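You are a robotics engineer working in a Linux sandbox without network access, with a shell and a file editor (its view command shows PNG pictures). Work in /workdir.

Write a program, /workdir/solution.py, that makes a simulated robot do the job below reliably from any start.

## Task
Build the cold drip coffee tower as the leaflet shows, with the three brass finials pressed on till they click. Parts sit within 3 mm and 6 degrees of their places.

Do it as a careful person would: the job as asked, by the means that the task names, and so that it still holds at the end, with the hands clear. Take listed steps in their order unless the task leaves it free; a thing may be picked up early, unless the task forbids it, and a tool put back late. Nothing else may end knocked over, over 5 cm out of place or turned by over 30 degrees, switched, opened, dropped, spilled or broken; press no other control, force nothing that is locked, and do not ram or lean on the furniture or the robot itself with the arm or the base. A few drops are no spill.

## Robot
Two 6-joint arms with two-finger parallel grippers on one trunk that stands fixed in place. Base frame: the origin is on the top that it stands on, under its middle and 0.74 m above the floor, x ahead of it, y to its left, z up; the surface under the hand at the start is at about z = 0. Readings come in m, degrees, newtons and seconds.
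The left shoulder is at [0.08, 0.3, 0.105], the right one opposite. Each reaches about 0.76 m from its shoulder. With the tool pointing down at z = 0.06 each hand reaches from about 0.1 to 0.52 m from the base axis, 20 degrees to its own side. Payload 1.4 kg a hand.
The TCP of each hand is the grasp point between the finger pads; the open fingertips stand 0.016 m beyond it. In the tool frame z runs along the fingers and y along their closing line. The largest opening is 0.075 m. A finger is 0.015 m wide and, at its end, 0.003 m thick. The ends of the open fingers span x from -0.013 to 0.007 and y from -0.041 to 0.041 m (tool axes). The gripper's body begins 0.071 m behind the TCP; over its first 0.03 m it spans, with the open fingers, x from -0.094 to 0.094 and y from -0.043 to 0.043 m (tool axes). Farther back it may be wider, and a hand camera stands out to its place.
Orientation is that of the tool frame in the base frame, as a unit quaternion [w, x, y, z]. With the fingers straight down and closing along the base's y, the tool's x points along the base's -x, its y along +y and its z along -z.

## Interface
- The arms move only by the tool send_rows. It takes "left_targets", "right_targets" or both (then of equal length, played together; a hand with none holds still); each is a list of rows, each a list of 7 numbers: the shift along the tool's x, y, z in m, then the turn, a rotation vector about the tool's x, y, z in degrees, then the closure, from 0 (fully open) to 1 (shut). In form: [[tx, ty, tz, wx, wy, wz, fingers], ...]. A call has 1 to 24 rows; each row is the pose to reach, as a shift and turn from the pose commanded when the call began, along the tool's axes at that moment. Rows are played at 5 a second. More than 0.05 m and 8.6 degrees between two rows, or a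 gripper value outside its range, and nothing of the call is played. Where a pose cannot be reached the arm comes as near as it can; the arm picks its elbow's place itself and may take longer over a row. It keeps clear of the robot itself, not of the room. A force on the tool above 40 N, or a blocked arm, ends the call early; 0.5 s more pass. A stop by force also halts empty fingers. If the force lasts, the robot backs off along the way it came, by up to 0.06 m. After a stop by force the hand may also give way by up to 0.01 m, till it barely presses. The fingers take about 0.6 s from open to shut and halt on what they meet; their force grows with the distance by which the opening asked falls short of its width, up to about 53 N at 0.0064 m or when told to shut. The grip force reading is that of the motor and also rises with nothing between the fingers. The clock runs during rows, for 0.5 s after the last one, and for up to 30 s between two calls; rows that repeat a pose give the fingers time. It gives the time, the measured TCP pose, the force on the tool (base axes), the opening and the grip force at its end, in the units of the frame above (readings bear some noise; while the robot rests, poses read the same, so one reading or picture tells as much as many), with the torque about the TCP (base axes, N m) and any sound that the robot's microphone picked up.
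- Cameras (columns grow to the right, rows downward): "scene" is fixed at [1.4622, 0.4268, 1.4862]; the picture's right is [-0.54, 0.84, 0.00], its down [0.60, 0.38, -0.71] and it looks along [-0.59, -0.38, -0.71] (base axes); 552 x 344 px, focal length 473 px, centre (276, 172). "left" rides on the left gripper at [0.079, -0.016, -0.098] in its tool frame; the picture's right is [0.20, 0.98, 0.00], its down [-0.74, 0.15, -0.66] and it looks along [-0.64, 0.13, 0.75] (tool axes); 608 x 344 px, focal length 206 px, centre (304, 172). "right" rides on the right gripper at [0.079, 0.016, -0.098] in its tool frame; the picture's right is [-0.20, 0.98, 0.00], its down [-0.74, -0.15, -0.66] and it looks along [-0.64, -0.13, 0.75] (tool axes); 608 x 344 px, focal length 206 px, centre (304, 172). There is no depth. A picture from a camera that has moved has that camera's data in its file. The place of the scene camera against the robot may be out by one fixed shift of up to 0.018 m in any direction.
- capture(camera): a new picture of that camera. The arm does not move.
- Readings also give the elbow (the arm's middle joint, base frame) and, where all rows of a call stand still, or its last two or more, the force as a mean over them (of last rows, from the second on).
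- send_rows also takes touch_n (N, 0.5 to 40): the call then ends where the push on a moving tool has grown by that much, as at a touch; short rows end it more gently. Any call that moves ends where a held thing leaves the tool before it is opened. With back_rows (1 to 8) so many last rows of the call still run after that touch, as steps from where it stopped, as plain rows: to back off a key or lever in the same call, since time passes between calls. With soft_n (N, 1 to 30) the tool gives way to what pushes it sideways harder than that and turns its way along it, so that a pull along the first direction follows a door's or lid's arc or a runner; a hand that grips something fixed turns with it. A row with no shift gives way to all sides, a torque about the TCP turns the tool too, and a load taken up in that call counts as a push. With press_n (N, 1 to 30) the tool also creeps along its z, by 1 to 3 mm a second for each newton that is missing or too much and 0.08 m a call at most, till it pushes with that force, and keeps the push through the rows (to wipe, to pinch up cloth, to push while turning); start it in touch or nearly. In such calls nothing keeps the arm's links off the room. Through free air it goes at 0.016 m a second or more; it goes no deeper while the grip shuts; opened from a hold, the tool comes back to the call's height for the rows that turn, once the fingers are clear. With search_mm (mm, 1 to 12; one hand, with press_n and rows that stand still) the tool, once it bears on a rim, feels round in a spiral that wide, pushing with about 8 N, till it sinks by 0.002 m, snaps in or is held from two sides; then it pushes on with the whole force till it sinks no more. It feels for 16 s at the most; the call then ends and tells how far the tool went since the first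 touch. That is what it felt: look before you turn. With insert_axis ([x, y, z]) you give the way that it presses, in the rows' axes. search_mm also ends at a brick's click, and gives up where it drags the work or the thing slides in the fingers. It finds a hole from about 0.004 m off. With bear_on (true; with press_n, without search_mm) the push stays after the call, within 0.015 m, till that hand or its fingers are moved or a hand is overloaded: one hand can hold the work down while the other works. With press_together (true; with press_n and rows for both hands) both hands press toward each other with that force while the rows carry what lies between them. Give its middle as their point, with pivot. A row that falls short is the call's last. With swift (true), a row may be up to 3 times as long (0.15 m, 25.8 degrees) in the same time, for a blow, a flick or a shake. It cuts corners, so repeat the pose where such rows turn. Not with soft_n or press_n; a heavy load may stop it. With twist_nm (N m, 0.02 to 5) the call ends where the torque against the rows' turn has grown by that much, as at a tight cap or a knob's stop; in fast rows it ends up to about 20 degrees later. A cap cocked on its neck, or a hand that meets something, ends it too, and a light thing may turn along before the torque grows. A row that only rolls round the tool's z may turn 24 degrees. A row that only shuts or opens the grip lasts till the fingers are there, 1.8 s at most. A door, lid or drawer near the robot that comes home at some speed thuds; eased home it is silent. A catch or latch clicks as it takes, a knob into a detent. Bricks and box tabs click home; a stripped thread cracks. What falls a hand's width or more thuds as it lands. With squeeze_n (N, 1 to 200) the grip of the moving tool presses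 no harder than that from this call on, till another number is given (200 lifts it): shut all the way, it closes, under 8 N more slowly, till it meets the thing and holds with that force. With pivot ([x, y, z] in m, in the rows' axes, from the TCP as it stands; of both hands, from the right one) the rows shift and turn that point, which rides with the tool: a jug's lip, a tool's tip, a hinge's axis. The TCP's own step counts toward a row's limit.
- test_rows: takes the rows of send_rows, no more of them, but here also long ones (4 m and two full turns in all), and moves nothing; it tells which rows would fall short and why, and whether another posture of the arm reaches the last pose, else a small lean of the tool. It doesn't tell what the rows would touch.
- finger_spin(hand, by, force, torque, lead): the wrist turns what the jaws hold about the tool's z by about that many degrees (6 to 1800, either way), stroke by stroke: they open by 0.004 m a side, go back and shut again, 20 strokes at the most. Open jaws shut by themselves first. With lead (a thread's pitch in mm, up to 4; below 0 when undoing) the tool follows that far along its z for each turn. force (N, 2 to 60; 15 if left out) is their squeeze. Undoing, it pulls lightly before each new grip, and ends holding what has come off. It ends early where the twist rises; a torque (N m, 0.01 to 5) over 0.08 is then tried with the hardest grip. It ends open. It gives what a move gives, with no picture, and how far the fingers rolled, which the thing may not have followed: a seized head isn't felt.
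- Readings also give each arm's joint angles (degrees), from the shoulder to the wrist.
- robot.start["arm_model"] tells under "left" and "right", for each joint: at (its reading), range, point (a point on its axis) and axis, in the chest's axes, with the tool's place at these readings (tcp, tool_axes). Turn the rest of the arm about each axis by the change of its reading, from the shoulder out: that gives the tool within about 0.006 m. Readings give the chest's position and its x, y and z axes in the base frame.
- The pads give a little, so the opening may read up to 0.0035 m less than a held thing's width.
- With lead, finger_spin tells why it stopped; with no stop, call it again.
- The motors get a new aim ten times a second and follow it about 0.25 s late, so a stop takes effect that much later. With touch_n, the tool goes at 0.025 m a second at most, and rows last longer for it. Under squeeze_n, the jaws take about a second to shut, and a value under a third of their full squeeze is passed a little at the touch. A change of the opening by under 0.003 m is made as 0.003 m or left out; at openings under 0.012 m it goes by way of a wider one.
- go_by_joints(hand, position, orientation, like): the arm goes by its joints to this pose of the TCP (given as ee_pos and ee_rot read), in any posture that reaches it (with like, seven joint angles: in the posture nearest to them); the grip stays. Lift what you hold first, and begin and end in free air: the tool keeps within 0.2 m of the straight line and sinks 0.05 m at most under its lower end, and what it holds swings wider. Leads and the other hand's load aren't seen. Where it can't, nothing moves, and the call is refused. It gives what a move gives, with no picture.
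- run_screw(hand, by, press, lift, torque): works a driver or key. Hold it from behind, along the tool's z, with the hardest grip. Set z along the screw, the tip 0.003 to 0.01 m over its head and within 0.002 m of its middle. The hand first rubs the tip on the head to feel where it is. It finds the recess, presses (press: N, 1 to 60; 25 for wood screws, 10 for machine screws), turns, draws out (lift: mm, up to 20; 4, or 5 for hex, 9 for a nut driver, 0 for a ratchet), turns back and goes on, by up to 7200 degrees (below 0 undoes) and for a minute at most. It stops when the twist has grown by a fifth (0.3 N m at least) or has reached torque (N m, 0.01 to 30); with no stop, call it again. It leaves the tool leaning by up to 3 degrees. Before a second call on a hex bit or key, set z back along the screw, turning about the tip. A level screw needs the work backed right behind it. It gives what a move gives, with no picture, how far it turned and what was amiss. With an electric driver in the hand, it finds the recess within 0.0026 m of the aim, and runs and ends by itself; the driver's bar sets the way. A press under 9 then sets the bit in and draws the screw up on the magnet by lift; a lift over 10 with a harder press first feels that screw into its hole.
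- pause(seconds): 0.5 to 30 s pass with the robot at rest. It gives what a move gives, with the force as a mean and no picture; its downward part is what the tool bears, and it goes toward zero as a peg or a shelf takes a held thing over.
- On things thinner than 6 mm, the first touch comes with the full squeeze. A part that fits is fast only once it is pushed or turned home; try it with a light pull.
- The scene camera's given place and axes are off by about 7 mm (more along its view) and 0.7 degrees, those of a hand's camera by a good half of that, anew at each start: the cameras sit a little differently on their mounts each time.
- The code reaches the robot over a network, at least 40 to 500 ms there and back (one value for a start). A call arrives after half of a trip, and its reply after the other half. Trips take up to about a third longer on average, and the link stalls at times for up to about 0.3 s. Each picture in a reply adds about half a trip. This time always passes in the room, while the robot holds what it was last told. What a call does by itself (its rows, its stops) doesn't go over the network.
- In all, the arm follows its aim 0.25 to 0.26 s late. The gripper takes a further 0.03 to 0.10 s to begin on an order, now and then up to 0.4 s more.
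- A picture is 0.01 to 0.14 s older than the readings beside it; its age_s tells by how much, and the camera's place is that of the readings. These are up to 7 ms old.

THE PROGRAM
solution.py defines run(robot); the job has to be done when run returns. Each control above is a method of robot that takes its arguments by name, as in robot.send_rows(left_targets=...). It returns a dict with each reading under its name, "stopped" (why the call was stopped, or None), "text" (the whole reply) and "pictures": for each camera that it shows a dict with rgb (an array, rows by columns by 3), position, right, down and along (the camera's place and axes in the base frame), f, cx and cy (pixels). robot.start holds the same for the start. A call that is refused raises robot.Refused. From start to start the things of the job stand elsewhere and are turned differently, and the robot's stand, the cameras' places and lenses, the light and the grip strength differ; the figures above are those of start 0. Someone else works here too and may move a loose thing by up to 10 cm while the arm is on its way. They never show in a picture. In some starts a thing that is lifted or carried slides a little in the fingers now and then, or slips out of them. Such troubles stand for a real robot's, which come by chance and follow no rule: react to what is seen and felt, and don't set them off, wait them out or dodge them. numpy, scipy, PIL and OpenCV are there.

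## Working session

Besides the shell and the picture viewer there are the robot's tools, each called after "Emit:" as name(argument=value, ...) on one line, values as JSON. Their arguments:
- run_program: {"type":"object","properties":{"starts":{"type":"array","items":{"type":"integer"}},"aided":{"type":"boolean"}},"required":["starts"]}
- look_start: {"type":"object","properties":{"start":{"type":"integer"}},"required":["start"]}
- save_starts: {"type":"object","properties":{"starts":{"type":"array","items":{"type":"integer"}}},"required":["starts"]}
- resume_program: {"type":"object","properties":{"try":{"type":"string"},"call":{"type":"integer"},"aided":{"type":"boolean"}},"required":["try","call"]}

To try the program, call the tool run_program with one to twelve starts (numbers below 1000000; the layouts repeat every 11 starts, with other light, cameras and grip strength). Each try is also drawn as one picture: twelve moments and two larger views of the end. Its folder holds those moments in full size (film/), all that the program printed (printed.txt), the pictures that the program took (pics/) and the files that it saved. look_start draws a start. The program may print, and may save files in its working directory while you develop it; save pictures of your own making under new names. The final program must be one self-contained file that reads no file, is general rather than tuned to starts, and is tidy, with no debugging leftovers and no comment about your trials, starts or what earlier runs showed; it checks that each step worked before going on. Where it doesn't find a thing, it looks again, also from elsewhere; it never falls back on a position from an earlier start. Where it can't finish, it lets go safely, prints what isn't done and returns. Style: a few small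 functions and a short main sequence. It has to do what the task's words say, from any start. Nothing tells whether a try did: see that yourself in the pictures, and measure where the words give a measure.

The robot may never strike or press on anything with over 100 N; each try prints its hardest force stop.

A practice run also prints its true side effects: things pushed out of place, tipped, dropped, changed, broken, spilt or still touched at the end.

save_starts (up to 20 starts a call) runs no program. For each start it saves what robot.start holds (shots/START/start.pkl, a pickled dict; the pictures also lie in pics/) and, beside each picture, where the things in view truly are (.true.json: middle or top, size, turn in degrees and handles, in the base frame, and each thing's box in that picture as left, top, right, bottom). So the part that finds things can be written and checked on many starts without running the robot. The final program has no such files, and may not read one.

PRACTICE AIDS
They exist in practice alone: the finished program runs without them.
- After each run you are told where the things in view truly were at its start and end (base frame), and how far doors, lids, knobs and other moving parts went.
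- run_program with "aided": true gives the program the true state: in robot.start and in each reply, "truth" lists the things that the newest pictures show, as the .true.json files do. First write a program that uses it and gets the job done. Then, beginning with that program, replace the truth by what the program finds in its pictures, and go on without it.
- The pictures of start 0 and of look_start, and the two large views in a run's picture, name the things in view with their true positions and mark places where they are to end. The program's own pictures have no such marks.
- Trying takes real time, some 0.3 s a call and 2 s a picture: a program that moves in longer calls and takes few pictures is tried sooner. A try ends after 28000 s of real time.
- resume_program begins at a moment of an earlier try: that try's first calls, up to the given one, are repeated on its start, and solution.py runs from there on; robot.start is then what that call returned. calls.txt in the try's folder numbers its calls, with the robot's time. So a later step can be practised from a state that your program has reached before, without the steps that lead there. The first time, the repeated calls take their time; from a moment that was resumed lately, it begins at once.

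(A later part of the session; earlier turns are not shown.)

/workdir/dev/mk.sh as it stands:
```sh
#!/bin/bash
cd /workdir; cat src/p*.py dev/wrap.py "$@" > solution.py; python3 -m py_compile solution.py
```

```bash
cd /workdir; cat src/p7* src/p4*
```

```text
# ---------------------------------------------------------------- finding

SYMMETRY = {'base': 120, 'shelf': 120, 'rack': 360, 'leaflet': 360}  # all others are round
TABLE = (-0.2, -0.85), (0.58, 0.3)
SPOTS = {'right': [(0.28, -0.28, 0), (0.3, -0.45, 0), (0.22, -0.62, 0), (0.05, -0.55, 0), (-0.05, -0.6, 0.12),
                   (0.18, -0.35, 0), (0.36, -0.1, 0), (0.2, -0.05, 0), (0, -0.17, 0)],
         'left': [(0.36, 0.1, 0), (0.3, -0.1, 0), (0.14, 0.08, 0)]}


def spins(kind):
    return turn('z', np.arange(0, 360, SYMMETRY.get(kind, 15)))


@functools.lru_cache(maxsize=None)
def rests(kind):
    """The frames in which a thing stays put on a level top, the most upright first."""
    if kind in SYMMETRY:
        return [np.eye(4)]
    shape, found = SHAPES[kind], []
    hull = ConvexHull(shape.corners[:, ::2])
    for (x, z, offset), ends in zip(hull.equations, hull.points[hull.simplices]):
        rest = shift(z=-offset) @ turn('y', np.degrees(np.arctan2(x, -z)))
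        (along, _, height), feet = carry(rest, shape.middle[None])[0], ends @ rest[0, ::2]
        stance = np.ptp(feet)
        if x > -1e-6 and abs(along - feet.mean()) < stance / 2 + 0.003 and stance > min(0.45 * height, 0.015):
            found.append(shift(-along) @ rest)
    return sorted(found, key=lean)


@functools.lru_cache(maxsize=None)
def sketch(kind, rest):
    """Points on a resting thing and on the top round it, their materials, and which of them are on the thing."""
    points, materials, frame = [], [], rests(kind)[rest]
    for name, offset, count in [(kind, frame, 50)] + [(name, offset, 4) for name, offset in STOCK if kind == 'rack']:
        shape = SHAPES[name]
        nearest = [shape.pieces[number].material
                   for number in np.argmin([piece.distance(shape.dots) for piece in shape.pieces], axis=0)]
        chosen = RANDOM.choice(np.flatnonzero(np.array(nearest) != 'faint'), count)
        points += [*carry(offset, shape.dots[chosen] * 0.9 + shape.middle * 0.1)]
        materials += [MATERIALS.index(nearest[number]) for number in chosen]
    if kind == 'leaflet':
        face = SHAPES[kind].pieces[0]
        around = face.middle + 1.15 * (np.linspace(*face.ends, 5).reshape(-1, 3) - face.middle)
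        around = around[abs((around - face.middle) / (face.corners.max(0) - face.middle)).max(1) > 1.1]
    else:
        sides, around = ConvexHull(carry(frame, SHAPES[kind].corners)[:, :2]).equations, ring(1, 0, 24)
        around *= ((0.012 - sides[:, 2]) / np.maximum(around[:, :2] @ sides[:, :2].T, 1e-6)).min(1)[:, None]
    materials += [np.bincount(materials).argmax()] * len(around)
    return np.r_[points, around], np.array(materials), np.arange(len(materials)) < len(points)


def heat(view, places, level):
    """For each resting thing and each of its places: the likeness summed on it and round it, and the points counted.

    What is known to stand higher than the level is left out.
    """
    grid = np.mgrid[4:view.size[0]:8, 4:view.size[1]:8].T
    solids = [solid for solid in view.scene.solids() if carry(solid[2], solid[1].corners)[:, 2].max() > level + 0.003]
    covered = np.any([np.isfinite(depth) for _, _, depth in view.hits(grid.reshape(-1, 2), solids)], axis=0)
    covered = cv2.dilate(covered.reshape(grid.shape[:2]).astype(np.uint8), np.ones((2, 2))) > 0
    maps, not_table = np.zeros((len(MATERIALS), *view.size[::-1])), 1 - likeness(view.colour, FAINT) ** 2
    for material in {material for resting in places for material in sketch(*resting)[1]}:
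        maps[material] = likeness(view.colour, material) * not_table
    maps[GLASS] = np.clip(tint(view.colour) / 0.07, 0, 1)
    for resting, frames in places.items():
        points, materials, inside = sketch(*resting)
        sums, near = np.zeros((len(frames), 2, 2)), view.within(*view.project(frames[:, :3, 3]), border=-40)
        shares = np.c_[inside / inside.sum(), ~inside / (~inside).sum()]
        for some in np.array_split(np.flatnonzero(near), 1 + near.sum() // 1000):
            pixels, depth = view.project(carry(frames[some], points))
            column, row = np.moveaxis(np.clip(pixels, 0, view.size - 1).astype(int), -1, 0)
            seen = view.within(pixels, depth) & ~covered[row // 8, column // 8]
            weight = seen / (1 + (depth / view.arm.RANGE) ** 4)
            sums[some] = np.stack([(maps[materials, row, column] * weight) @ shares, weight @ shares], axis=1)
        yield sums


def guesses(views, restings, low, high, level=0.0):
    """For each kind of thing and way of resting: the few poses within a level rectangle that look most like it."""
    places = {}
    for kind, rest in restings:
        step, lying = 0.003 + 0.07 * SHAPES[kind].radius, 1 < lean(rests(kind)[rest]) < 179
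        x, y, angle = np.mgrid[low[0]:high[0]:step * (1 + 0.3 * lying), low[1]:high[1]:step * (1 + 0.3 * lying),
                               0:360 if lying else SYMMETRY.get(kind, 1):15].reshape(3, -1)
        places[kind, rest] = shift(x, y, level) @ turn('z', angle)
    totals = [0] * len(places)
    for view in views:
        totals = [total + sums for total, sums in zip(totals, heat(view.recall(), places, level))]
    found = []
    for ((kind, rest), frames), sums in zip(places.items(), totals):
        score = (sums[:, 0] / (sums[:, 1] + [0.25, 0.05])) @ [1, -1]
        for _ in range(4):
            best = frames[score.argmax()]
            if score.max() > 0.12:
                found.append((kind, best @ rests(kind)[rest]))
            score[norm(frames[:, :2, 3] - best[:2, 3], axis=1) < 0.6 * SHAPES[kind].radius] = 0
    return found


def weigh(scene, views, thing, pose, leaning):
    """Puts a thing near a pose and fits it to all views; returns the share of its outline that they bear out."""
    rough = thing.kind in SYMMETRY or lean(pose) > 20
    thing.put(scene.belief, pose, spread(5 + 4 * rough, 6 * leaning, 7 * leaning, 6 * rough),
              shift(*carry(pose, thing.shape.middle[None])[0]))
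    lengths = np.array([len(view.recall().contour(thing)[0]) for view in views])
    best = np.argsort(-lengths)[:4]
    shares = np.nan_to_num([views[number].recall().fit(thing, need=0.4) for number in best])
    return shares @ lengths[best] / (lengths[best].sum() + 10) - 0.08 * leaning - 0.15 * (lean(pose) > 150)


def is_borne(scene, thing, pose):
    """Whether a thing in this pose would rest on the table or on another thing."""
    return carry(pose, thing.shape.corners)[:, 2].min() < 0.007 or scene.gap(thing, pose) < 0.006


def is_vacant(scene, kind, pose):
    """Whether a thing in this pose would keep out of the others; an upright one may stand in the rack or the tower."""
    core = carry(pose, np.linspace([0, 0, 0.005], [0, 0, SHAPES[kind].high[2] - 0.005], 9))
    return all(other.shape.distance(carry(inv(other.pose), core)).min() > 0.002 for other in scene.things if other.known
               and (kind in (other.kind, 'shelf') or lean(pose) > 30 or not other.built and other.kind != 'rack'))


def find(scene, views, things, candidates, leanings=(False,)):
    """Gives things those of the candidate poses that fit best; things that are not found stay without a parent."""
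    trials = []
    for (kind, pose), leaning in itertools.product(candidates, leanings):
        thing = next(thing for thing in things if thing.kind == kind)
        with scene.belief.trial():
            share = weigh(scene, views, thing, pose, leaning)
            unmoved = share > 0.42 and any(pose is hint for hint in thing.hints)
            trials.append((share + 0.1 * unmoved, kind, thing.pose, leaning))
        thing.parent = None
    say('find', ' '.join(f'{kind[:4]}:{share:.2f}@{pose[0,3]:.3f},{pose[1,3]:.3f},{pose[2,3]:.3f} L{lean(pose):.0f}{"*" * leaning}' for share, kind, pose, leaning in sorted(trials, key=lambda trial: -trial[0])[:8]))
    for share, kind, pose, leaning in sorted(trials, key=lambda trial: -trial[0]):
        thing = next((thing for thing in things if thing.kind == kind and not thing.parent), None)
        if thing and share > 0.42 and is_vacant(scene, kind, pose) and is_borne(scene, thing, pose):
            weigh(scene, views, thing, pose, leaning)
    refit(views, things)


def find_upright(scene, views, things):
    restings = sorted({(thing.kind, 0) for thing in things})
    find(scene, views, things, guesses(views, restings, *TABLE))


def find_fallen(scene, views, thing, low, high):
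    """Seeks a thing within a rectangle, resting any way on the table or on something flat, or leaning on it."""
    restings = [(thing.kind, rest) for rest in range(len(rests(thing.kind)))]
    flats = scene.every('base', 'shelf', 'rack')
    refit(views, flats)
    candidates = [(thing.kind, pose) for pose in thing.hints] + guesses(views, restings, low, high)
    for flat in flats:
        if flat.known:
            corners = carry(flat.pose, flat.shape.corners)
            start, end = np.maximum(low, corners.min(0)[:2]), np.minimum(high, corners.max(0)[:2])
            if (start < end).all():
                candidates += guesses(views, restings, start, end, corners[:, 2].max())
    find(scene, views, [thing], candidates, (False, True))


def refit(views, things):
    for view, thing in itertools.product(views, things):
        if thing.known:
            view.recall().fit(thing, need=0.6)


def look_at(scene, arm, spots, distance, slope):
    """A picture of each spot that the arm can get a view of; spots above the table are seen more from the side."""
    views = []
    for spot in np.array(spots, float):
        with contextlib.suppress(Unreachable):
            travel(scene, arm, viewpoint(Space(scene, arm), spot, distance, slope - 200 * spot[2]))
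            views.append(look(scene, arm))
    return views


def sweep(scene, slope):
    """Pictures of the whole table from above."""
    views = []
    for hand, spots in SPOTS.items():
        views += look_at(scene, scene.arms[hand], spots, 0.4, slope)
        park(scene, scene.arms[hand])
    return views


def survey(scene):
    """Finds everything on the table, the large and plain things first, and looks again for what is missing."""
    (base,), (leaflet,), views = scene.every('base'), scene.every('leaflet'), []
    find_upright(scene, [View(scene, scene.mast, scene.robot.start['pictures']['scene'])], [leaflet])
    if leaflet.known:
        leaflet.put(scene.belief, leaflet.pose, spread(15, 0, 0, 4))
    for slope in (70, 58, 80):
        views += sweep(scene, slope)
        refit(views, [leaflet])
        for kinds, afresh in itertools.product(INVENTORY, (True, False)):
            group = scene.every(*kinds)
            if not all(thing.known for thing in group):
                wanted = [thing for thing in group if afresh and thing is not leaflet or not thing.known]
                for thing in wanted:
                    thing.parent = None
                find_upright(scene, views, wanted)
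        say('survey', [thing.kind for thing in scene.things if not thing.known])
        if all(thing.known for thing in scene.things):
            break
    base.built, scene.safe_height = 'base', 0.115
    scene.ground = [thing.pose[:2, 3] for thing in scene.things if thing.known and thing.root is thing is not leaflet]
    set_jaws(scene, scene.arms['left'], 0.012)


def relocate(scene, thing):
    """Finds a lost thing again: first round about where it was last, then anywhere on the table."""
    views = []
    if thing.hints:
        spot = carry(thing.hints[0], thing.shape.middle[None])[0] * [1, 1, 0]
        views = look_at(scene, scene.arms['right'], [spot, *spot + ring(0.1, 0, 4)], 0.33, 65)
        find_fallen(scene, views, thing, spot[:2] - 0.2, spot[:2] + 0.2)
    if not thing.known:
        find_fallen(scene, views + sweep(scene, RANDOM.uniform(55, 80)), thing, *TABLE)
    if not thing.known:
        raise Trouble(f'the {thing.kind} is not to be found')
    if thing.kind == 'base' and thing.hints:
        thing.rest = thing.rest @ max(spins('base'), key=lambda spin: np.trace(inv(thing.hints[0]) @ thing.pose @ spin))


# ---------------------------------------------------------------- seeing

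# Mean and spread of log(red / green), log(blue / green) and log(brightness), each against the table's.
COLOURS = {
    'faint': ((0, 0, 0), (0.04, 0.04, 0.35)),
    'walnut': ((0.38, -0.32, -0.3), (0.07, 0.09, 0.45)),
    'oak': ((0.33, -0.47, -0.25), (0.06, 0.09, 0.45)),
    'ebony': ((0.23, -0.21, -1.25), (0.1, 0.13, 0.4)),
    'brass': ((0.38, -1.05, -0.6), (0.13, 0.33, 0.65)),
    'red': ((0.9, -0.15, -0.5), (0.25, 0.15, 0.5)),
    'white': ((0.12, -0.15, 0.25), (0.05, 0.06, 0.3)),
    'paper': ((0.135, -0.155, 0.45), (0.025, 0.025, 0.13)),
    'steel': ((0.10, -0.08, 0.0), (0.05, 0.06, 0.6)),
    'black': ((0.09, -0.06, -1.0), (0.07, 0.07, 0.55)),
    'rubber': ((0.04, 0.02, -1.4), (0.08, 0.08, 0.45)),
    'hand': ((0.11, -0.09, -1.1), (0.08, 0.08, 0.5)),
    'glass': ((-0.05, -0.07, -0.1), (0.06, 0.07, 0.35)),
}
MATERIALS = list(COLOURS)
SHADES, SHADE_SPREADS = np.array(list(COLOURS.values())).transpose(1, 0, 2)
GLASS, FAINT, BRASS, STEEL = map(MATERIALS.index, ('glass', 'faint', 'brass', 'steel'))


def sample(image, pixels):
    """Interpolated values of an image at any array of (column, row) places."""
    flat = pixels.reshape(-1, 2).astype(np.float32)
    grid = np.pad(flat, ((0, -len(flat) % 512 + 512), (0, 0))).reshape(-1, 512, 2)
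    values = cv2.remap(image, grid, None, cv2.INTER_LINEAR, borderMode=cv2.BORDER_REPLICATE)
    return values.reshape(-1, 3)[:len(flat)].reshape(pixels.shape[:-1] + (3,))


def likeness(colour, material):
    return 1 / (1 + (np.square((colour - SHADES[material]) / SHADE_SPREADS[material]) @ np.full(3, 1 / 6)) ** 2)


def tint(colour):
    """Grows with each layer of glass in front of a colour; about 0 for the bare table."""
    return 0.21 - np.hypot(colour[..., 0] + 0.12, colour[..., 1] + 0.17)


def support(inner, outer, material):
    """From 0 to 1, how well two colours pass for a material's edge and whatever lies beyond it."""
    step = np.square(inner - outer) @ np.array([0.06, 0.06, 0.15]) ** -2
    step = np.where(material == GLASS, np.square(np.maximum(tint(inner) - tint(outer), 0) / 0.02), step)
    facet = (material == BRASS) * np.clip((-0.55 - outer[..., 1]) / 0.2, 0, 1)  # brass on both sides
    return step / (1 + step) * np.where(material == GLASS, 1, likeness(inner, material)) * (1 - facet)


class View:
    """A picture from a hand's camera. It holds while the arms stand, or are recalled, as they were then."""

    def __init__(self, scene, arm, picture):
        self.scene, self.arm, self.belief, self.picture = scene, arm, scene.belief, picture
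        self.rgb = cv2.GaussianBlur(picture['rgb'].astype(np.float32), (0, 0), 0.7)
        self.readings = {each: each.reply for each in scene.arms.values()}
        self.size = np.array(self.rgb.shape[1::-1])
        if arm.table_colour is None:
            arm.table_colour = self.table_colour()
        logs = np.log((self.rgb + 8) / (arm.table_colour + 8)).astype(np.float32)
        self.colour = np.dstack([logs[..., 0] - logs[..., 1], logs[..., 2] - logs[..., 1], logs.mean(-1)])

    def recall(self):
        for arm, reply in self.readings.items():
            arm.read(reply)
        return self

    def table_colour(self):
        pixels, depth = self.project(np.mgrid[0.1:0.5:0.01, -0.6:0.4:0.01, 0:1].reshape(3, -1).T)
        rgb = sample(self.rgb, pixels[self.within(pixels, depth)])
        return np.median(rgb[(rgb[:, 2] > 1.08 * rgb[:, 0]) & (rgb[:, 2] > 70)], axis=0)

    @property
    def lens(self):
        zoom, *off = self.belief.mean[self.arm.lens]
        return self.picture['f'] * (1 + zoom), np.array([self.picture['cx'], self.picture['cy']]) - 0.5 + off

    def project(self, points):
        focal, centre = self.lens
        local = carry(inv(self.arm.camera.pose), points)
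        return centre + focal * local[..., :2] / np.maximum(local[..., 2:], 1e-3), local[..., 2]

    def within(self, pixels, depth, border=4):
        inside = abs(pixels - (self.size - 1) / 2) < (self.size - 1) / 2 - border
        return (depth > 0.02) & inside[..., 0] & inside[..., 1]

    def hits(self, pixels, solids):
        """For each piece that some pixel's ray meets: its owner, the piece and the distances."""
        (focal, centre), camera = self.lens, self.arm.camera.pose
        rays = unit(np.c_[(pixels - centre) / focal, np.ones(len(pixels))])
        for owner, shape, pose in solids:
            seen_from = inv(pose) @ camera
            eye, local = seen_from[:3, 3], rays @ seen_from[:3, :3].T
            if (local @ (shape.middle - eye)).max() ** 2 > norm(shape.middle - eye) ** 2 - shape.radius ** 2:
                for piece in shape.pieces:
                    yield owner, piece, piece.entry(eye, local)

    def contour(self, thing, spacing=3.5):
        """Points on the thing's visible outline: place, pixel, outward normal, material, room inside."""
        pose, camera, focal = thing.pose, self.arm.camera.pose, self.lens[0]
        eye, found = (inv(pose) @ camera)[:3, 3], []
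        for number, part in enumerate(thing.shape.pieces + thing.shape.rims):
            start, end, inside = part.outline(eye)
            lengths = focal * norm(unit(start - eye) - unit(end - eye), axis=1)
            places = np.arange(spacing / 2, lengths.sum(), spacing)
            edge = np.searchsorted(lengths.cumsum(), places)
            points = end[edge] + (start - end)[edge] * ((lengths.cumsum()[edge] - places) / lengths[edge])[:, None]
            normals = np.cross(start - eye, end - eye)[edge]
            normals *= np.sign((normals * (eye - inside[edge])).sum(1, keepdims=True))
            found.append(np.c_[points, normals, np.tile([MATERIALS.index(part.material), part.thickness, number],
                                                        (len(edge), 1))])
        found = np.concatenate(found)
        points = carry(pose, found[:, :3])
        pixels, depth = self.project(points)
        normals = unit((found[:, 3:6] @ pose[:3, :3].T @ camera[:3, :3])[:, :2])
        material, room = found[:, 6].astype(int), found[:, 7] * focal / np.maximum(depth, 0.02) / 2
        keep = self.within(pixels, depth) & (material != FAINT)
        if keep.any():
            keep[keep] = self.unhidden(thing, found[keep, 8], material[keep], pixels[keep], normals[keep],
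                                       norm(points[keep] - camera[:3, 3], axis=1))
        return points[keep], pixels[keep], normals[keep], material[keep], room[keep]

    def unhidden(self, thing, number, material, pixels, normals, distance):
        """Leaves out what is covered, and edges that have their own material beyond them."""
        probes = np.concatenate([pixels + step * normals for step in (0, -3, 3)])
        keep, on_rim = np.ones(len(pixels), bool), number >= len(thing.shape.pieces)
        for owner, piece, depth in self.hits(probes, self.scene.solids()):
            at, inside, beyond = depth.reshape(3, -1)
            own = owner is thing and number == thing.shape.pieces.index(piece)
            blends = (material == MATERIALS.index(piece.material)) & ~on_rim & np.isfinite(beyond)
            covers = (at < distance - 0.0007) | (np.minimum(inside, beyond) < distance - 0.012)
            keep &= own | ~(blends | covers & (piece.material != 'glass' or (material == GLASS) & (owner is not thing)))
        return keep

    def unknowns(self, thing):
        """Independent ways, one standard deviation each, in which the belief may be wrong about this sight."""
        relative = adjoint(inv(thing.anchor)) @ (thing.jacobian - self.arm.camera.jacobian)
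        effect = np.r_[relative * np.r_[1, 1, 1, 0.1, 0.1, 0.1][:, None],
                       np.eye(len(self.belief.mean))[self.arm.lens] * MM]
        variance, axes = np.linalg.eigh(effect @ self.belief.cov @ effect.T)
        keep = variance > 1e-13
        return self.belief.cov @ effect.T @ axes[:, keep] / np.sqrt(variance[keep])

    def motion(self, thing, points, ways):
        """How far each point's pixel moves for each of the ways."""
        camera, focal = self.arm.camera.pose, self.lens[0]
        twists = adjoint(inv(camera)) @ (thing.jacobian - self.arm.camera.jacobian) @ ways
        local = carry(inv(camera), points)
        speed = twists[:3] + np.cross(twists[3:].T, local[:, None]).transpose(0, 2, 1)
        slope, lens = (local[:, :2] / local[:, 2:])[..., None], ways[self.arm.lens]
        return focal * ((speed[:, :2] - slope * speed[:, 2:]) / local[:, 2:, None] + slope * lens[0]) + lens[1:]

    def backing(self, pixels, normals, material, room, reach):
        inner = sample(self.colour, pixels - np.clip(room, 0.5, reach)[:, None] * normals)
        return support(inner, sample(self.colour, pixels + reach * normals), material)

    def rough_fit(self, thing, ways):
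        """Searches the ways by random trials of shrinking spread for the best backed outline."""
        points, pixels, normals, material, room = self.contour(thing)
        pick = RANDOM.permutation(len(points))[:110]
        motion = self.motion(thing, points[pick], ways)
        variance, axes = np.linalg.eigh(np.einsum('nik,nil->kl', motion, motion) / len(pick))
        scale, axes = np.sqrt(variance[variance > 0.4]), axes[:, variance > 0.4]
        if not len(scale):
            return np.zeros(ways.shape[1])
        count = int(np.clip(60 * np.prod(1 + scale / 2), 150, 5000))
        trials = RANDOM.normal(size=(count, len(scale))) * RANDOM.uniform(0.5, 1.7, (count, 1))
        for reach in [np.clip(scale.max() * share, 2, 6) for share in (0.5, 0.35, 0.2)] + [2, 1.5]:
            moved = pixels[pick] + (motion @ axes @ trials.T).transpose(2, 0, 1)
            backing = self.backing(moved, normals[pick], material[pick], room[pick], reach).mean(1)
            best = trials[np.argsort(np.square(trials).sum(1) / 2 - backing * min(len(points), 150) * 0.7)[:25]]
            jitter = RANDOM.normal(size=(300, len(scale))) * np.minimum(reach * 0.35 / scale, 0.5)
            trials = np.r_[best, np.tile(best, (12, 1)) + jitter]
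        return axes @ best[0]

    def edges(self, pixels, normals, material, room, reach):
        """Offset of the likeliest edge along each normal, to a fraction of a pixel, and its backing."""
        steps = np.arange(-reach, reach + 0.01, 0.5)
        line = pixels + steps[:, None, None] * normals
        backing = self.backing(line, normals, material, room, 2)
        contrast = (sample(self.rgb, line - np.clip(room, 0.5, 2)[:, None] * normals)
                    - sample(self.rgb, line + 2 * normals))
        slope = ((sample(self.rgb, line - normals / 2) - sample(self.rgb, line + normals / 2)) * unit(contrast)).sum(-1)
        best = (backing * np.sqrt(np.maximum(slope, 0)) * np.exp(-0.3 * (steps[:, None] / reach) ** 2)).argmax(0)
        each, near = np.arange(len(best)), np.arange(-1.5, 1.51, 0.25)
        line = pixels + (steps[best] + near[:, None])[..., None] * normals
        slope = ((sample(self.rgb, line - normals / 2) - sample(self.rgb, line + normals / 2))
                 * contrast[best, each]).sum(-1)
        slope = np.maximum(slope - 0.5 * slope.max(0), 0) + 1e-9
        return steps[best] + near @ slope / slope.sum(0), backing[best, each]

    def fit(self, thing, need=0.45):
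        """Fits the thing's outline and returns the share of it that was found, or NaN if it is out of sight.

        A far-fetched fit counts for less. The belief takes the result only if the share is as high as needed.
        """
        if len(self.contour(thing)[0]) < 5:
            return np.nan
        belief, prior, ways = self.belief, self.belief.mean.copy(), self.unknowns(thing)
        state, share = np.r_[self.rough_fit(thing, ways), 0], 0.0
        for reach, width in ((3, 1.2), (2, 0.7), (1.5, 0.5)):
            belief.mean = prior + ways @ state[:-1]
            points, pixels, normals, material, room = self.contour(thing)
            if len(points) < 4:
                share = 0.0
                break
            offset, backing = self.edges(pixels, normals, material, room, reach)
            rows = np.c_[np.einsum('ni,nik->nk', normals, self.motion(thing, points, ways)), np.full(len(points), 0.25)]
            wanted = offset + rows[:, :-1] @ state[:-1]
            for _ in range(4):
                miss = wanted - rows @ state
                weight = backing ** 2 / (1 + (miss / width) ** 2) / (0.35 ** 2 * (1 + len(points) / 30))
                certainty = np.eye(len(state)) + rows.T @ (rows * weight[:, None])
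                state = np.linalg.solve(certainty, rows.T @ (weight * wanted))
            found = (abs(wanted - rows @ state) < 0.8) & (backing > 0.35)
            share = np.average(found, weights=1 - 0.7 * (material == STEEL)) * min(len(found) / 10, 1)
            share /= max(state[:-1] @ state[:-1] / 22, 1)
        belief.mean = prior
        if share >= need:
            belief.mean = prior + ways @ state[:-1]
            belief.cov -= ways @ (np.eye(len(state)) - inv(certainty))[:-1, :-1] @ ways.T
        return share
```

```bash
cd /workdir; cat src/p1* src/p3*; cat dev/go.py dev/sur2.py; cat dev/final.py
```

```text
"""Builds the cold drip coffee tower with the right hand while the left hand's camera looks on.

The parts are known by their shapes. Their outlines are fitted to the hand cameras' pictures, and one
Kalman filter keeps the places of all parts together with the errors of the arms and cameras.
Lengths are in metres and angles in degrees unless a name or comment says otherwise.
"""
import collections
import contextlib
import functools
import itertools

import cv2
import numpy as np
from numpy.linalg import inv, norm
from scipy.spatial import ConvexHull
from scipy.spatial.transform import Rotation

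MM = 0.001
RANDOM = np.random.default_rng(0)


class Trouble(Exception):
    """A step did not work."""


class Unreachable(Trouble):
    """The arm cannot get there, and has not moved."""


# ---------------------------------------------------------------- frames

def shift(x=0.0, y=0.0, z=0.0):
    """Shifted frame, or a stack of them."""
    frame = np.zeros(np.shape(x + y + z) + (4, 4)) + np.eye(4)
    frame[..., 0, 3], frame[..., 1, 3], frame[..., 2, 3] = x, y, z
    return frame


def turn(axis, angle):
    """Frame, or stack of frames, turned about 'x', 'y' or 'z'."""
    i, j = {'x': (1, 2), 'y': (2, 0), 'z': (0, 1)}[axis]
    frame = np.zeros(np.shape(angle) + (4, 4)) + np.eye(4)
    frame[..., i, i] = frame[..., j, j] = np.cos(np.radians(angle))
    frame[..., j, i] = np.sin(np.radians(angle))
    frame[..., i, j] = -frame[..., j, i]
    return frame


def from_twist(twist):
    """Frame of a shift and a rotation vector in radians."""
    frame = shift(*twist[:3])
    frame[:3, :3] = cv2.Rodrigues(np.array(twist[3:], float))[0]
    return frame


def to_twist(frame):
    return np.r_[frame[:3, 3], Rotation.from_matrix(frame[:3, :3]).as_rotvec()]


def adjoint(frame):
    """Takes a small twist about a frame to the same twist about the origin."""
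    matrix = np.kron(np.eye(2), frame[:3, :3])
    matrix[:3, 3:] = np.cross(frame[:3, 3], frame[:3, :3].T).T
    return matrix


def carry(frame, points):
    return points @ np.swapaxes(frame[..., :3, :3], -1, -2) + frame[..., None, :3, 3]


def unit(vectors):
    return vectors / (norm(vectors, axis=-1, keepdims=True) + 1e-12)


def lean(frame):
    """Angle between a frame's z axis and the vertical."""
    return np.degrees(np.arccos(np.clip(frame[2, 2], -1, 1)))


def apart(frame, goal):
    """One length for how far a frame is shifted and turned from another."""
    off = inv(goal) @ frame
    return max(norm(off[:3, 3] * [1, 1, 0.7]), 0.04 * norm(to_twist(off)[3:]))


def spread(across, up, tilt, spin):
    """Standard deviations of a twist, from millimetres and degrees."""
    return np.r_[across * MM, across * MM, up * MM, np.radians([tilt, tilt, spin])]


def pointing(heading, tilt):
    """Tool tilted from straight down toward a heading, jaws level and the camera on the low side."""
    return turn('z', heading) @ turn('y', 180 - tilt)


# ---------------------------------------------------------------- kinematics

JOINTS = [('z', shift(0.06, -0.3, 0.105)), ('y', shift(x=0.02)), ('y', shift(z=0.264)),
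          ('y', shift(-0.06, 0, 0.245)), ('x', shift(z=0.074)), ('y', shift())]
SHOULDER = JOINTS[0][1][:2, 3]
FLANGE = turn('x', -90) @ shift(0.044, 0, 0.1664)
LIMITS = np.array([[-148, -88, 2, -88, 12, -118], [173, 118, 175, 88, 168, 118]])
STIFFNESS = np.radians([80, 80, 80, 10, 10, 10])  # N m per degree
MIRROR = {'right': np.eye(4), 'left': np.diag([1.0, -1, 1, 1])}


def forward(hand, joints):
    """Frames of the six links and of the tool, for one posture or a stack of them."""
    frames = [np.eye(4)]
    for (axis, offset), angle in zip(JOINTS, np.moveaxis(joints, -1, 0)):
        frames.append(frames[-1] @ offset @ turn(axis, angle))
    return [MIRROR[hand] @ frame @ MIRROR[hand] for frame in frames[1:] + [frames[-1] @ FLANGE]]


def inverse(hand, tool):
    """Elbow-up joint angles for a tool frame or a stack of them; NaN where there are none."""
    wrist = inv(JOINTS[0][1]) @ MIRROR[hand] @ tool @ MIRROR[hand] @ inv(FLANGE)
    heading = np.degrees(np.arctan2(wrist[..., 1, 3], wrist[..., 0, 3]))
    wrist = turn('z', -heading) @ wrist
    pitch = (np.arctan2(wrist[..., 0, 1], wrist[..., 2, 1]) + np.pi / 2) % (2 * np.pi) - np.pi / 2
    out = wrist[..., 0, 3] - 0.02 - 0.074 * np.sin(pitch)
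    up = wrist[..., 2, 3] - 0.074 * np.cos(pitch)
    upper, fore = 0.264, np.hypot(0.06, 0.245)
    cosine = (out ** 2 + up ** 2 - upper ** 2 - fore ** 2) / (2 * upper * fore)
    bend = np.arccos(np.where(abs(cosine) < 0.98, cosine, np.nan))
    shoulder = np.arctan2(out, up) - np.arctan2(fore * np.sin(bend), upper + fore * np.cos(bend))
    elbow = bend + np.arctan2(0.06, 0.245)
    return np.degrees(np.stack([np.radians(heading), shoulder, elbow, pitch - shoulder - elbow,
                                np.arccos(np.clip(wrist[..., 1, 1], -1, 1)),
                                np.arctan2(wrist[..., 1, 0], -wrist[..., 1, 2])], -1))


def overhang(joints):
    """How far the wrist stands out from the shoulder's axis."""
    upper, fore, wrist = np.radians(np.moveaxis(np.cumsum(joints[..., 1:4], axis=-1), -1, 0))
    return 0.02 + 0.264 * np.sin(upper) + 0.245 * np.sin(fore) - 0.06 * np.cos(fore) + 0.074 * np.sin(wrist)


def joint_twists(hand, frames):
    """The twist about the origin that one radian of each joint gives the tool, as columns."""
    axes = np.array([frame[:3, 'xyz'.index(axis)] * (1 if axis == 'y' else MIRROR[hand][1, 1])
                     for (axis, _), frame in zip(JOINTS, frames)])
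    return np.c_[np.cross([frame[:3, 3] for frame in frames[:6]], axes), axes].T


def gravity_torques(hand, joints):
    frames = forward(hand, joints)
    twists, at = joint_twists(hand, frames), [frame[:3, 3] for frame in frames]
    masses = [(2, 1.4, (at[1] + at[2]) / 2), (3, 1.0, (at[2] + at[3]) / 2), (4, 0.85, at[4]),
              (6, 0.8, (frames[6] @ [-0.04, 0, -0.1, 1])[:3])]
    return sum((np.arange(6) < moved_by) * (np.array([0, 0, -1, -y, x, 0]) @ twists) * 9.81 * mass
               for moved_by, mass, (x, y, _) in masses)


# ---------------------------------------------------------------- what is believed

class Belief:
    """Mean and covariance of everything that is estimated. As a parent of things it stands for the room."""

    def __init__(self, size=250):
        self.mean, self.cov, self.used = np.zeros(size), np.zeros((size, size)), 0
        self.pose, self.jacobian = np.eye(4), np.zeros((6, size))

    def claim(self, sigma):
        slot = slice(self.used, self.used + len(sigma))
        self.used = slot.stop
        self.forget(slot, sigma)
        return slot

    def forget(self, slot, sigma, keep=0.0):
        """Keeps a share of the entries' values and lets them relax toward the given spread."""
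        keep = keep + np.zeros(len(sigma))
        self.mean[slot] *= keep
        self.cov[slot] *= keep[:, None]
        self.cov[:, slot] *= keep
        self.loosen(slot, sigma * np.sqrt(1 - keep ** 2))

    def loosen(self, slot, sigma):
        self.cov[slot, slot] += np.diag(np.square(sigma))

    @contextlib.contextmanager
    def trial(self):
        """What is learnt within is dropped afterwards."""
        mean, cov = self.mean.copy(), self.cov.copy()
        yield
        self.mean, self.cov = mean, cov

    def measure(self, effect, miss, sigma):
        gain = self.cov @ effect.T @ inv(effect @ self.cov @ effect.T + np.eye(len(miss)) * sigma ** 2)
        self.mean, self.cov = self.mean + gain @ miss, self.cov - gain @ effect @ self.cov


class Thing:
    """A rigid thing that rides on its parent, off by an estimated twist. It has no parent until it is found."""

    def __init__(self, belief, kind):
        self.belief, self.kind, self.shape = belief, kind, SHAPES.get(kind)
        self.slot, self.parent, self.built = belief.claim(np.zeros(6)), None, None
        self.hints = []  # poses that it has had before it was taken or lost

    def put(self, parent, pose, sigma, pivot=None):
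        """Starts the estimate afresh. The spread is taken about the pivot, an upright frame by default."""
        pivot = shift(*pose[:3, 3]) if pivot is None else pivot
        self.parent, self.pivot, self.rest = parent, inv(parent.pose) @ pivot, inv(pivot) @ pose
        self.belief.forget(self.slot, sigma)

    def loosen(self, sigma):
        self.belief.loosen(self.slot, sigma)

    def loosen_along(self, step):
        step = np.r_[step @ (self.parent.pose @ self.pivot)[:3, :3], 0, 0, 0]
        self.belief.cov[self.slot, self.slot] += np.outer(step, step)

    def lose(self):
        self.hints, self.parent = [self.pose] + self.hints[-1:], None

    @property
    def root(self):
        return self.parent.root if isinstance(self.parent, Thing) else self

    @property
    def known(self):
        return self.root.parent is not None

    @property
    def anchor(self):
        return self.parent.pose @ self.pivot @ from_twist(self.belief.mean[self.slot])

    @property
    def pose(self):
        """Where it is or, while it is lost, where it was last."""
        return self.anchor @ self.rest if self.parent else self.hints[0]

    @property
    def middle(self):
        return carry(self.pose, self.shape.middle[None])[0]

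    @property
    def jacobian(self):
        """The thing's twist about the origin for a change in each entry of the belief."""
        jacobian, axes = self.parent.jacobian.copy(), self.parent.pose @ self.pivot
        axes[:3, 3] = self.anchor[:3, 3]
        jacobian[:, self.slot] = adjoint(axes)
        return jacobian


class Mast:
    """The bearer of the fixed camera."""
    RANGE = 3.0

    def __init__(self, belief, picture):
        self.camera, self.lens, self.table_colour = Thing(belief, 'camera'), belief.claim([0.009, 1.0, 1.0]), None
        pose = np.r_[np.transpose([picture[key] for key in ('right', 'down', 'along', 'position')]), [[0, 0, 0, 1]]]
        self.camera.put(belief, pose, spread(11, 11, 0.5, 0.5))


class Arm:
    """An arm whose tool is truly off its readings: as if each joint had a fixed error, a sag and some play,
    and the stand were shifted so as to make up for these in the starting posture."""
    RANGE = 0.45  # up to here its camera is trusted in a search
    OFFSET = np.array([0, 0, 0.5, 2.5, 0, 0])
    FIXED = np.r_[0.5, 0.8, 1.0, 2.8, 0.8, 1.6,  0, 0.1, 0.2, 0.5, 1.0, 0.1,  0, 0.3, 0, 0.1, 0.5, 0.3]
    PLAY = np.array([0.35, 0.3, 0.25, 0.3, 0.45, 0.45])
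    MOUNT = shift(0.079, 0.016, -0.098) @ turn('z', 101.54) @ turn('x', -41.03)

    def __init__(self, belief, hand, reply):
        self.belief, self.hand, self.joints, self.cached = belief, hand, None, (None, None)
        self.errors = belief.claim(np.r_[self.FIXED, self.PLAY])
        self.stand = belief.claim(spread(20, 12, 0.6, 0))
        self.lens = belief.claim([0.009, 1.0, 1.0])
        self.camera, self.fingers = Thing(belief, 'camera'), Thing(belief, 'fingers')
        self.read(reply)
        belief.measure((adjoint(shift(*-self.pose[:3, 3])) @ self.jacobian)[:3],
                       (forward(hand, self.joints)[6] - self.pose)[:3, 3], 0.002)
        self.camera.put(self, self.pose @ MIRROR[hand] @ self.MOUNT @ np.diag([MIRROR[hand][1, 1], 1, 1, 1]),
                        spread(3.5, 3.5, 0.4, 0.4))
        self.fingers.put(self, self.pose, np.zeros(6))
        self.command, self.closure, self.way = self.joints, 0.0, np.zeros(6)
        self.table_colour, self.load = None, None

    def read(self, reply):
        joints = np.array(reply[self.hand + '_joint angles'])[[0, 1, 3, 4, 5, 6]]
        if self.joints is not None:
            travel = abs(joints - self.joints)
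            self.belief.forget(slice(self.errors.stop - 6, self.errors.stop), self.PLAY,
                               np.exp(-travel / 8 - 0.06 * (travel.max() > 0.15)))
        self.reply, self.joints, self.opening = reply, joints, reply[self.hand + '_opening']
        self.terms, self.fingers.shape = self.error_terms(joints), jaws(round(self.opening, 4))

    def loosen(self, times):
        self.belief.loosen(self.errors, times * 0.1 * np.r_[self.FIXED, self.PLAY])
        self.belief.loosen(self.stand, times * spread(1, 0.6, 0.06, 0.03))

    def error_terms(self, joints):
        load = gravity_torques(self.hand, joints)
        return np.hstack([np.diag(term) for term in (np.ones(6), load, np.tanh(load / 0.1), np.ones(6))])

    def reading_for(self, joints):
        """What the joints will read when they truly stand at these angles."""
        terms = self.error_terms(joints - self.true_joints + self.joints)
        terms[:, -6:] *= np.exp(-abs(joints - self.true_joints) / 8)
        return joints - self.OFFSET - terms @ self.belief.mean[self.errors]

    @property
    def true_joints(self):
        return self.joints + self.OFFSET + self.terms @ self.belief.mean[self.errors]

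    @property
    def base(self):
        return shift(0.005, 0, -0.002) @ turn('y', -0.6) @ from_twist(self.belief.mean[self.stand])

    def frames(self, joints):
        base = self.base
        return [base @ frame for frame in forward(self.hand, joints)]

    def reach(self, tool):
        """True joint angles for a tool frame or a stack of them; NaN where there are none."""
        return inverse(self.hand, inv(self.base) @ tool)

    def headroom(self, joints):
        """How many degrees each joint of true postures keeps from its limits, both as read and as it really stands."""
        readings, real = joints - self.true_joints + self.joints, self.physical(joints)
        room = [readings - LIMITS[0], LIMITS[1] - readings, real - LIMITS[0] + 2, LIMITS[1] + 2 - real]
        return np.nan_to_num(np.min(room, axis=0), nan=-90)

    def relieved(self, tools, pivots):
        """Tool frames, tipped up about pivot frames as far as the arm's reach or the wrist's limit demands."""
        for _ in range(5):
            joints = self.reach(tools)
            pitch = joints[..., 3]
            excess = np.maximum(2.5 - self.headroom(joints)[..., 3], 0) * (pitch > 0) + 5 * np.isnan(pitch)
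            about = shift(*np.moveaxis(pivots[..., :3, 3], -1, 0)) @ turn('z', joints[..., 0] * MIRROR[self.hand][1, 1])
            tools = about @ turn('y', -0.55 * excess) @ inv(about) @ tools
        return tools

    @property
    def links(self):
        key = np.r_[self.true_joints, self.belief.mean[self.stand]].tobytes()
        if key != self.cached[0]:
            self.cached = key, self.frames(self.true_joints)
        return self.cached[1]

    @property
    def pose(self):
        return self.links[-1]

    @property
    def jacobian(self):
        jacobian = self.belief.jacobian.copy()
        jacobian[:, self.errors] = np.radians(joint_twists(self.hand, self.links)) @ self.terms
        jacobian[:, self.stand] = np.eye(6)
        return jacobian

    def physical(self, joints):
        """The angles that the links really take, on the unshifted stand, to bring the tool where it is believed."""
        real = inverse(self.hand, self.frames(joints)[6])
        return np.where((abs(real - joints) < 45).all(-1, keepdims=True), real, joints)

    def bodies(self, real, carried=()):
        """Shapes and frames of the links at their real angles, and of things that ride on the tool."""
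        frames = forward(self.hand, real)
        return ([(shape, frames[number] @ MIRROR[self.hand]) for number, shape in LINKS]
                + [(shape, frames[6] @ grip) for shape, grip in carried])

    def camera_at(self, tools):
        return tools @ inv(self.pose) @ self.camera.pose


"""python3 dev/go.py LAST [run step]: builds solution.py for the truth-started test, optionally resumed"""
import sys,glob,base64,zlib,os
os.chdir('/workdir'); last=int(sys.argv[1]); res,call='',0
if len(sys.argv)>2:
    f=glob.glob(f'runs/{sys.argv[2]}/snap/step{int(sys.argv[3]):02d}_*.pkl')[0]; call=int(f.split('_')[-1][:-4])
    res=base64.b64encode(zlib.compress(open(f,'rb').read())).decode(); print('resume',sys.argv[2],'call',call)
open('/tmp/cfg.py','w').write(f'LAST={last}\nCALL0={call}\nRESUME={res!r}\nDROPS={os.environ.get("DROPS","{}")}\n')
os.system('dev/mk.sh /tmp/cfg.py dev/s2.py '+os.environ.get('EXTRA',''))
"""replays the first sweep of runs through survey(); per kind: best score at a true spot / at a wrong spot"""
exec(open('/workdir/dev/lib.py').read())
class Second(Exception): pass
def one(run):
    global sweep,say,weigh
    L,files=load(run); sc=Scene(Still(L[0][2])); n=[0]
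    ends=glob.glob(run+'/snap/step99*'); end=int(ends[0].split('_')[-1][:-4]) if ends else len(L)
    T={}
    for _,_,r in L[:end]:
        if r.get('truth'):
            for t in tlist(r):
                k,P=truth_pose(t)
                if k: T[(k,tuple(P[:2,3].round(2)))]=P
    def sweep(scene,slope):
        out=[]
        if n[0]: raise Second()
        n[0]=1; seen_left=False
        for i in range(1,end):
            name,kw,r=L[i]
            if name=='capture' and kw['camera']=='right' and seen_left: break
            if 'right_ee_pos' in r:
                for a in sc.arms.values(): a.read(r)
            if name=='capture': out.append(View(sc,sc.arms[kw['camera']],picture(L,files,i))); seen_left|=kw['camera']=='left'
        return out
    rec={}
    def say(*a): pass
    def weigh(scene,views,thing,pose,*a):
        s=_weigh(scene,views,thing,pose,*a)
        ok=any(k==thing.kind and norm(P[:2,3]-thing.pose[:2,3])<0.02 for (k,_),P in T.items())
        rec.setdefault(thing.kind,[0,0]); rec[thing.kind][1-ok]=max(rec[thing.kind][1-ok],s); return s
    for h,a in sc.arms.items(): View(sc,a,L[0][2]["pictures"][h]).fit(a.fingers)
    t0=time.time(); note=''
    try: survey(sc)
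    except Second: note='SECOND '+str([t.kind for t in sc.things if not t.parent][:4])
    bad=[t.kind for t in sc.things[:13] if t.known and t.kind not in("rack","leaflet","lid") and not any(k==t.kind and norm(P[:2,3]-t.pose[:2,3])<0.02 for (k,_),P in T.items())]
    os.makedirs('/tmp/fnd',exist_ok=True)
    if not note and not bad: pickle.dump(state_of(sc),open(f'/tmp/fnd/{int(run.split("start")[1])%11}.pkl','wb'))
    return f"{run[5:]:12s} {time.time()-t0:3.0f}s "+' '.join(f'{k[:4]} {rec[k][0]*100:.0f}/{rec[k][1]*100:.0f}' for k in sorted(rec) if k not in('rack','leaflet'))+f" rack {max(rec.get('rack',[0]))*100:.0f} {note} {'BAD '+str(bad) if bad else ''}"
_weigh=weigh
def dev_step(*a): pass
def set_jaws(*a): pass
if __name__=='__main__':
    import multiprocessing as mp
    runs=[r for a in sys.argv[1:] for r in sorted(glob.glob("runs/"+a+"*")) if os.path.exists(r+"/log.pkl")]
    with mp.Pool(2,maxtasksperchild=1) as p:
        for r in p.imap(one,runs): print(r,flush=True)
"""python3 dev/final.py [out]: builds the finished program from src without the development hooks"""
import glob,re,sys,ast,os,builtins
os.chdir('/workdir')
s=''.join(open(f).read() for f in sorted(glob.glob('src/p*.py')))
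s='\n'.join(l for l in s.split('\n') if not l.strip().startswith('say(') and not l.endswith('# DEV'))
def sub(a,b,n=1):
    global s
    assert s.count(a)==n,(a,s.count(a)); s=s.replace(a,b)
sub("def inspect(scene, part, seat, tag=''):","def inspect(scene, part, seat):")
s=re.sub(r"inspect\(scene, part, seat, '\w+'\)","inspect(scene, part, seat)",s)
s,n=re.subn(r"    shares, right = observe\(scene, seat.holder, MIRROR, part=part\), scene.arms\['right'\]\n    rel = .*\n    return shares\n","    return observe(scene, seat.holder, MIRROR, part=part)\n",s); assert n==1
sub("    shares = observe(scene, part)\n","    observe(scene, part)\n",2)
sub("    shares = observe(scene, base)\n","    observe(scene, base)\n")
sub(", 180 - lean(hold), picking, placing))","))")
sub("_, part, spin, hold, *info = max","_, part, spin, hold = max")
sub(", inv(part.pose) @ tool, tilt, force, ease))",", inv(part.pose) @ tool))")
sub("reply = push(scene, arm, part.pose[:3, 3], [0, 0, -force])","push(scene, arm, part.pose[:3, 3], [0, 0, -force])")
sub("    merit, hold = max(options, key=lambda option: option[0])\n","    _, hold = max(options, key=lambda option: option[0])\n")
assert not re.search(r'\bsay\b|DEV|_tb|\btag\b',s)
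tree=ast.parse(s)
top={n.name for n in tree.body if isinstance(n,(ast.FunctionDef,ast.ClassDef))}|{t.id for n in tree.body if isinstance(n,ast.Assign) for x in n.targets for t in ast.walk(x) if isinstance(t,ast.Name)}|{(a.asname or a.name) for n in tree.body if isinstance(n,(ast.Import,ast.ImportFrom)) for a in n.names}
used={n.id for n in ast.walk(tree) if isinstance(n,ast.Name) and isinstance(n.ctx,ast.Load)}
print('unused top',top-used-{'run'})
attrs={n.attr for n in ast.walk(tree) if isinstance(n,ast.Attribute) and isinstance(n.ctx,ast.Load)}
print('unused attrs',{n.attr for n in ast.walk(tree) if isinstance(n,ast.Attribute) and isinstance(n.ctx,ast.Store)}-attrs,{f.name for c in tree.body if isinstance(c,ast.ClassDef) for f in c.body if isinstance(f,ast.FunctionDef) and f.name!='__init__'}-attrs)
for f in [n for c in tree.body for n in ([c] if isinstance(c,ast.FunctionDef) else c.body if isinstance(c,ast.ClassDef) else []) if isinstance(n,ast.FunctionDef)]:
    st={n.id for n in ast.walk(f) if isinstance(n,ast.Name) and isinstance(n.ctx,ast.Store)}|{a.arg for a in ast.walk(f) if isinstance(a,ast.arg)}|{n.name for n in ast.walk(f) if isinstance(n,(ast.FunctionDef,ast.ExceptHandler)) and n is not f and n.name}
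    ld={n.id for n in ast.walk(f) if isinstance(n,ast.Name) and isinstance(n.ctx,ast.Load)}
    if st-ld-{'_','self'}: print(f.name,'unused',st-ld-{'_','self'})
    if ld-st-top-set(dir(builtins))-{'FIXED','PLAY'}: print(f.name,'undefined',ld-st-top-set(dir(builtins)))
L=s.split('\n'); print(len(L),'lines; over 130:',[i+1 for i,l in enumerate(L) if len(l)>130],'over 120:',sum(len(l)>120 for l in L))
open(sys.argv[1] if len(sys.argv)>1 else 'solution.py','w').write(s)
```

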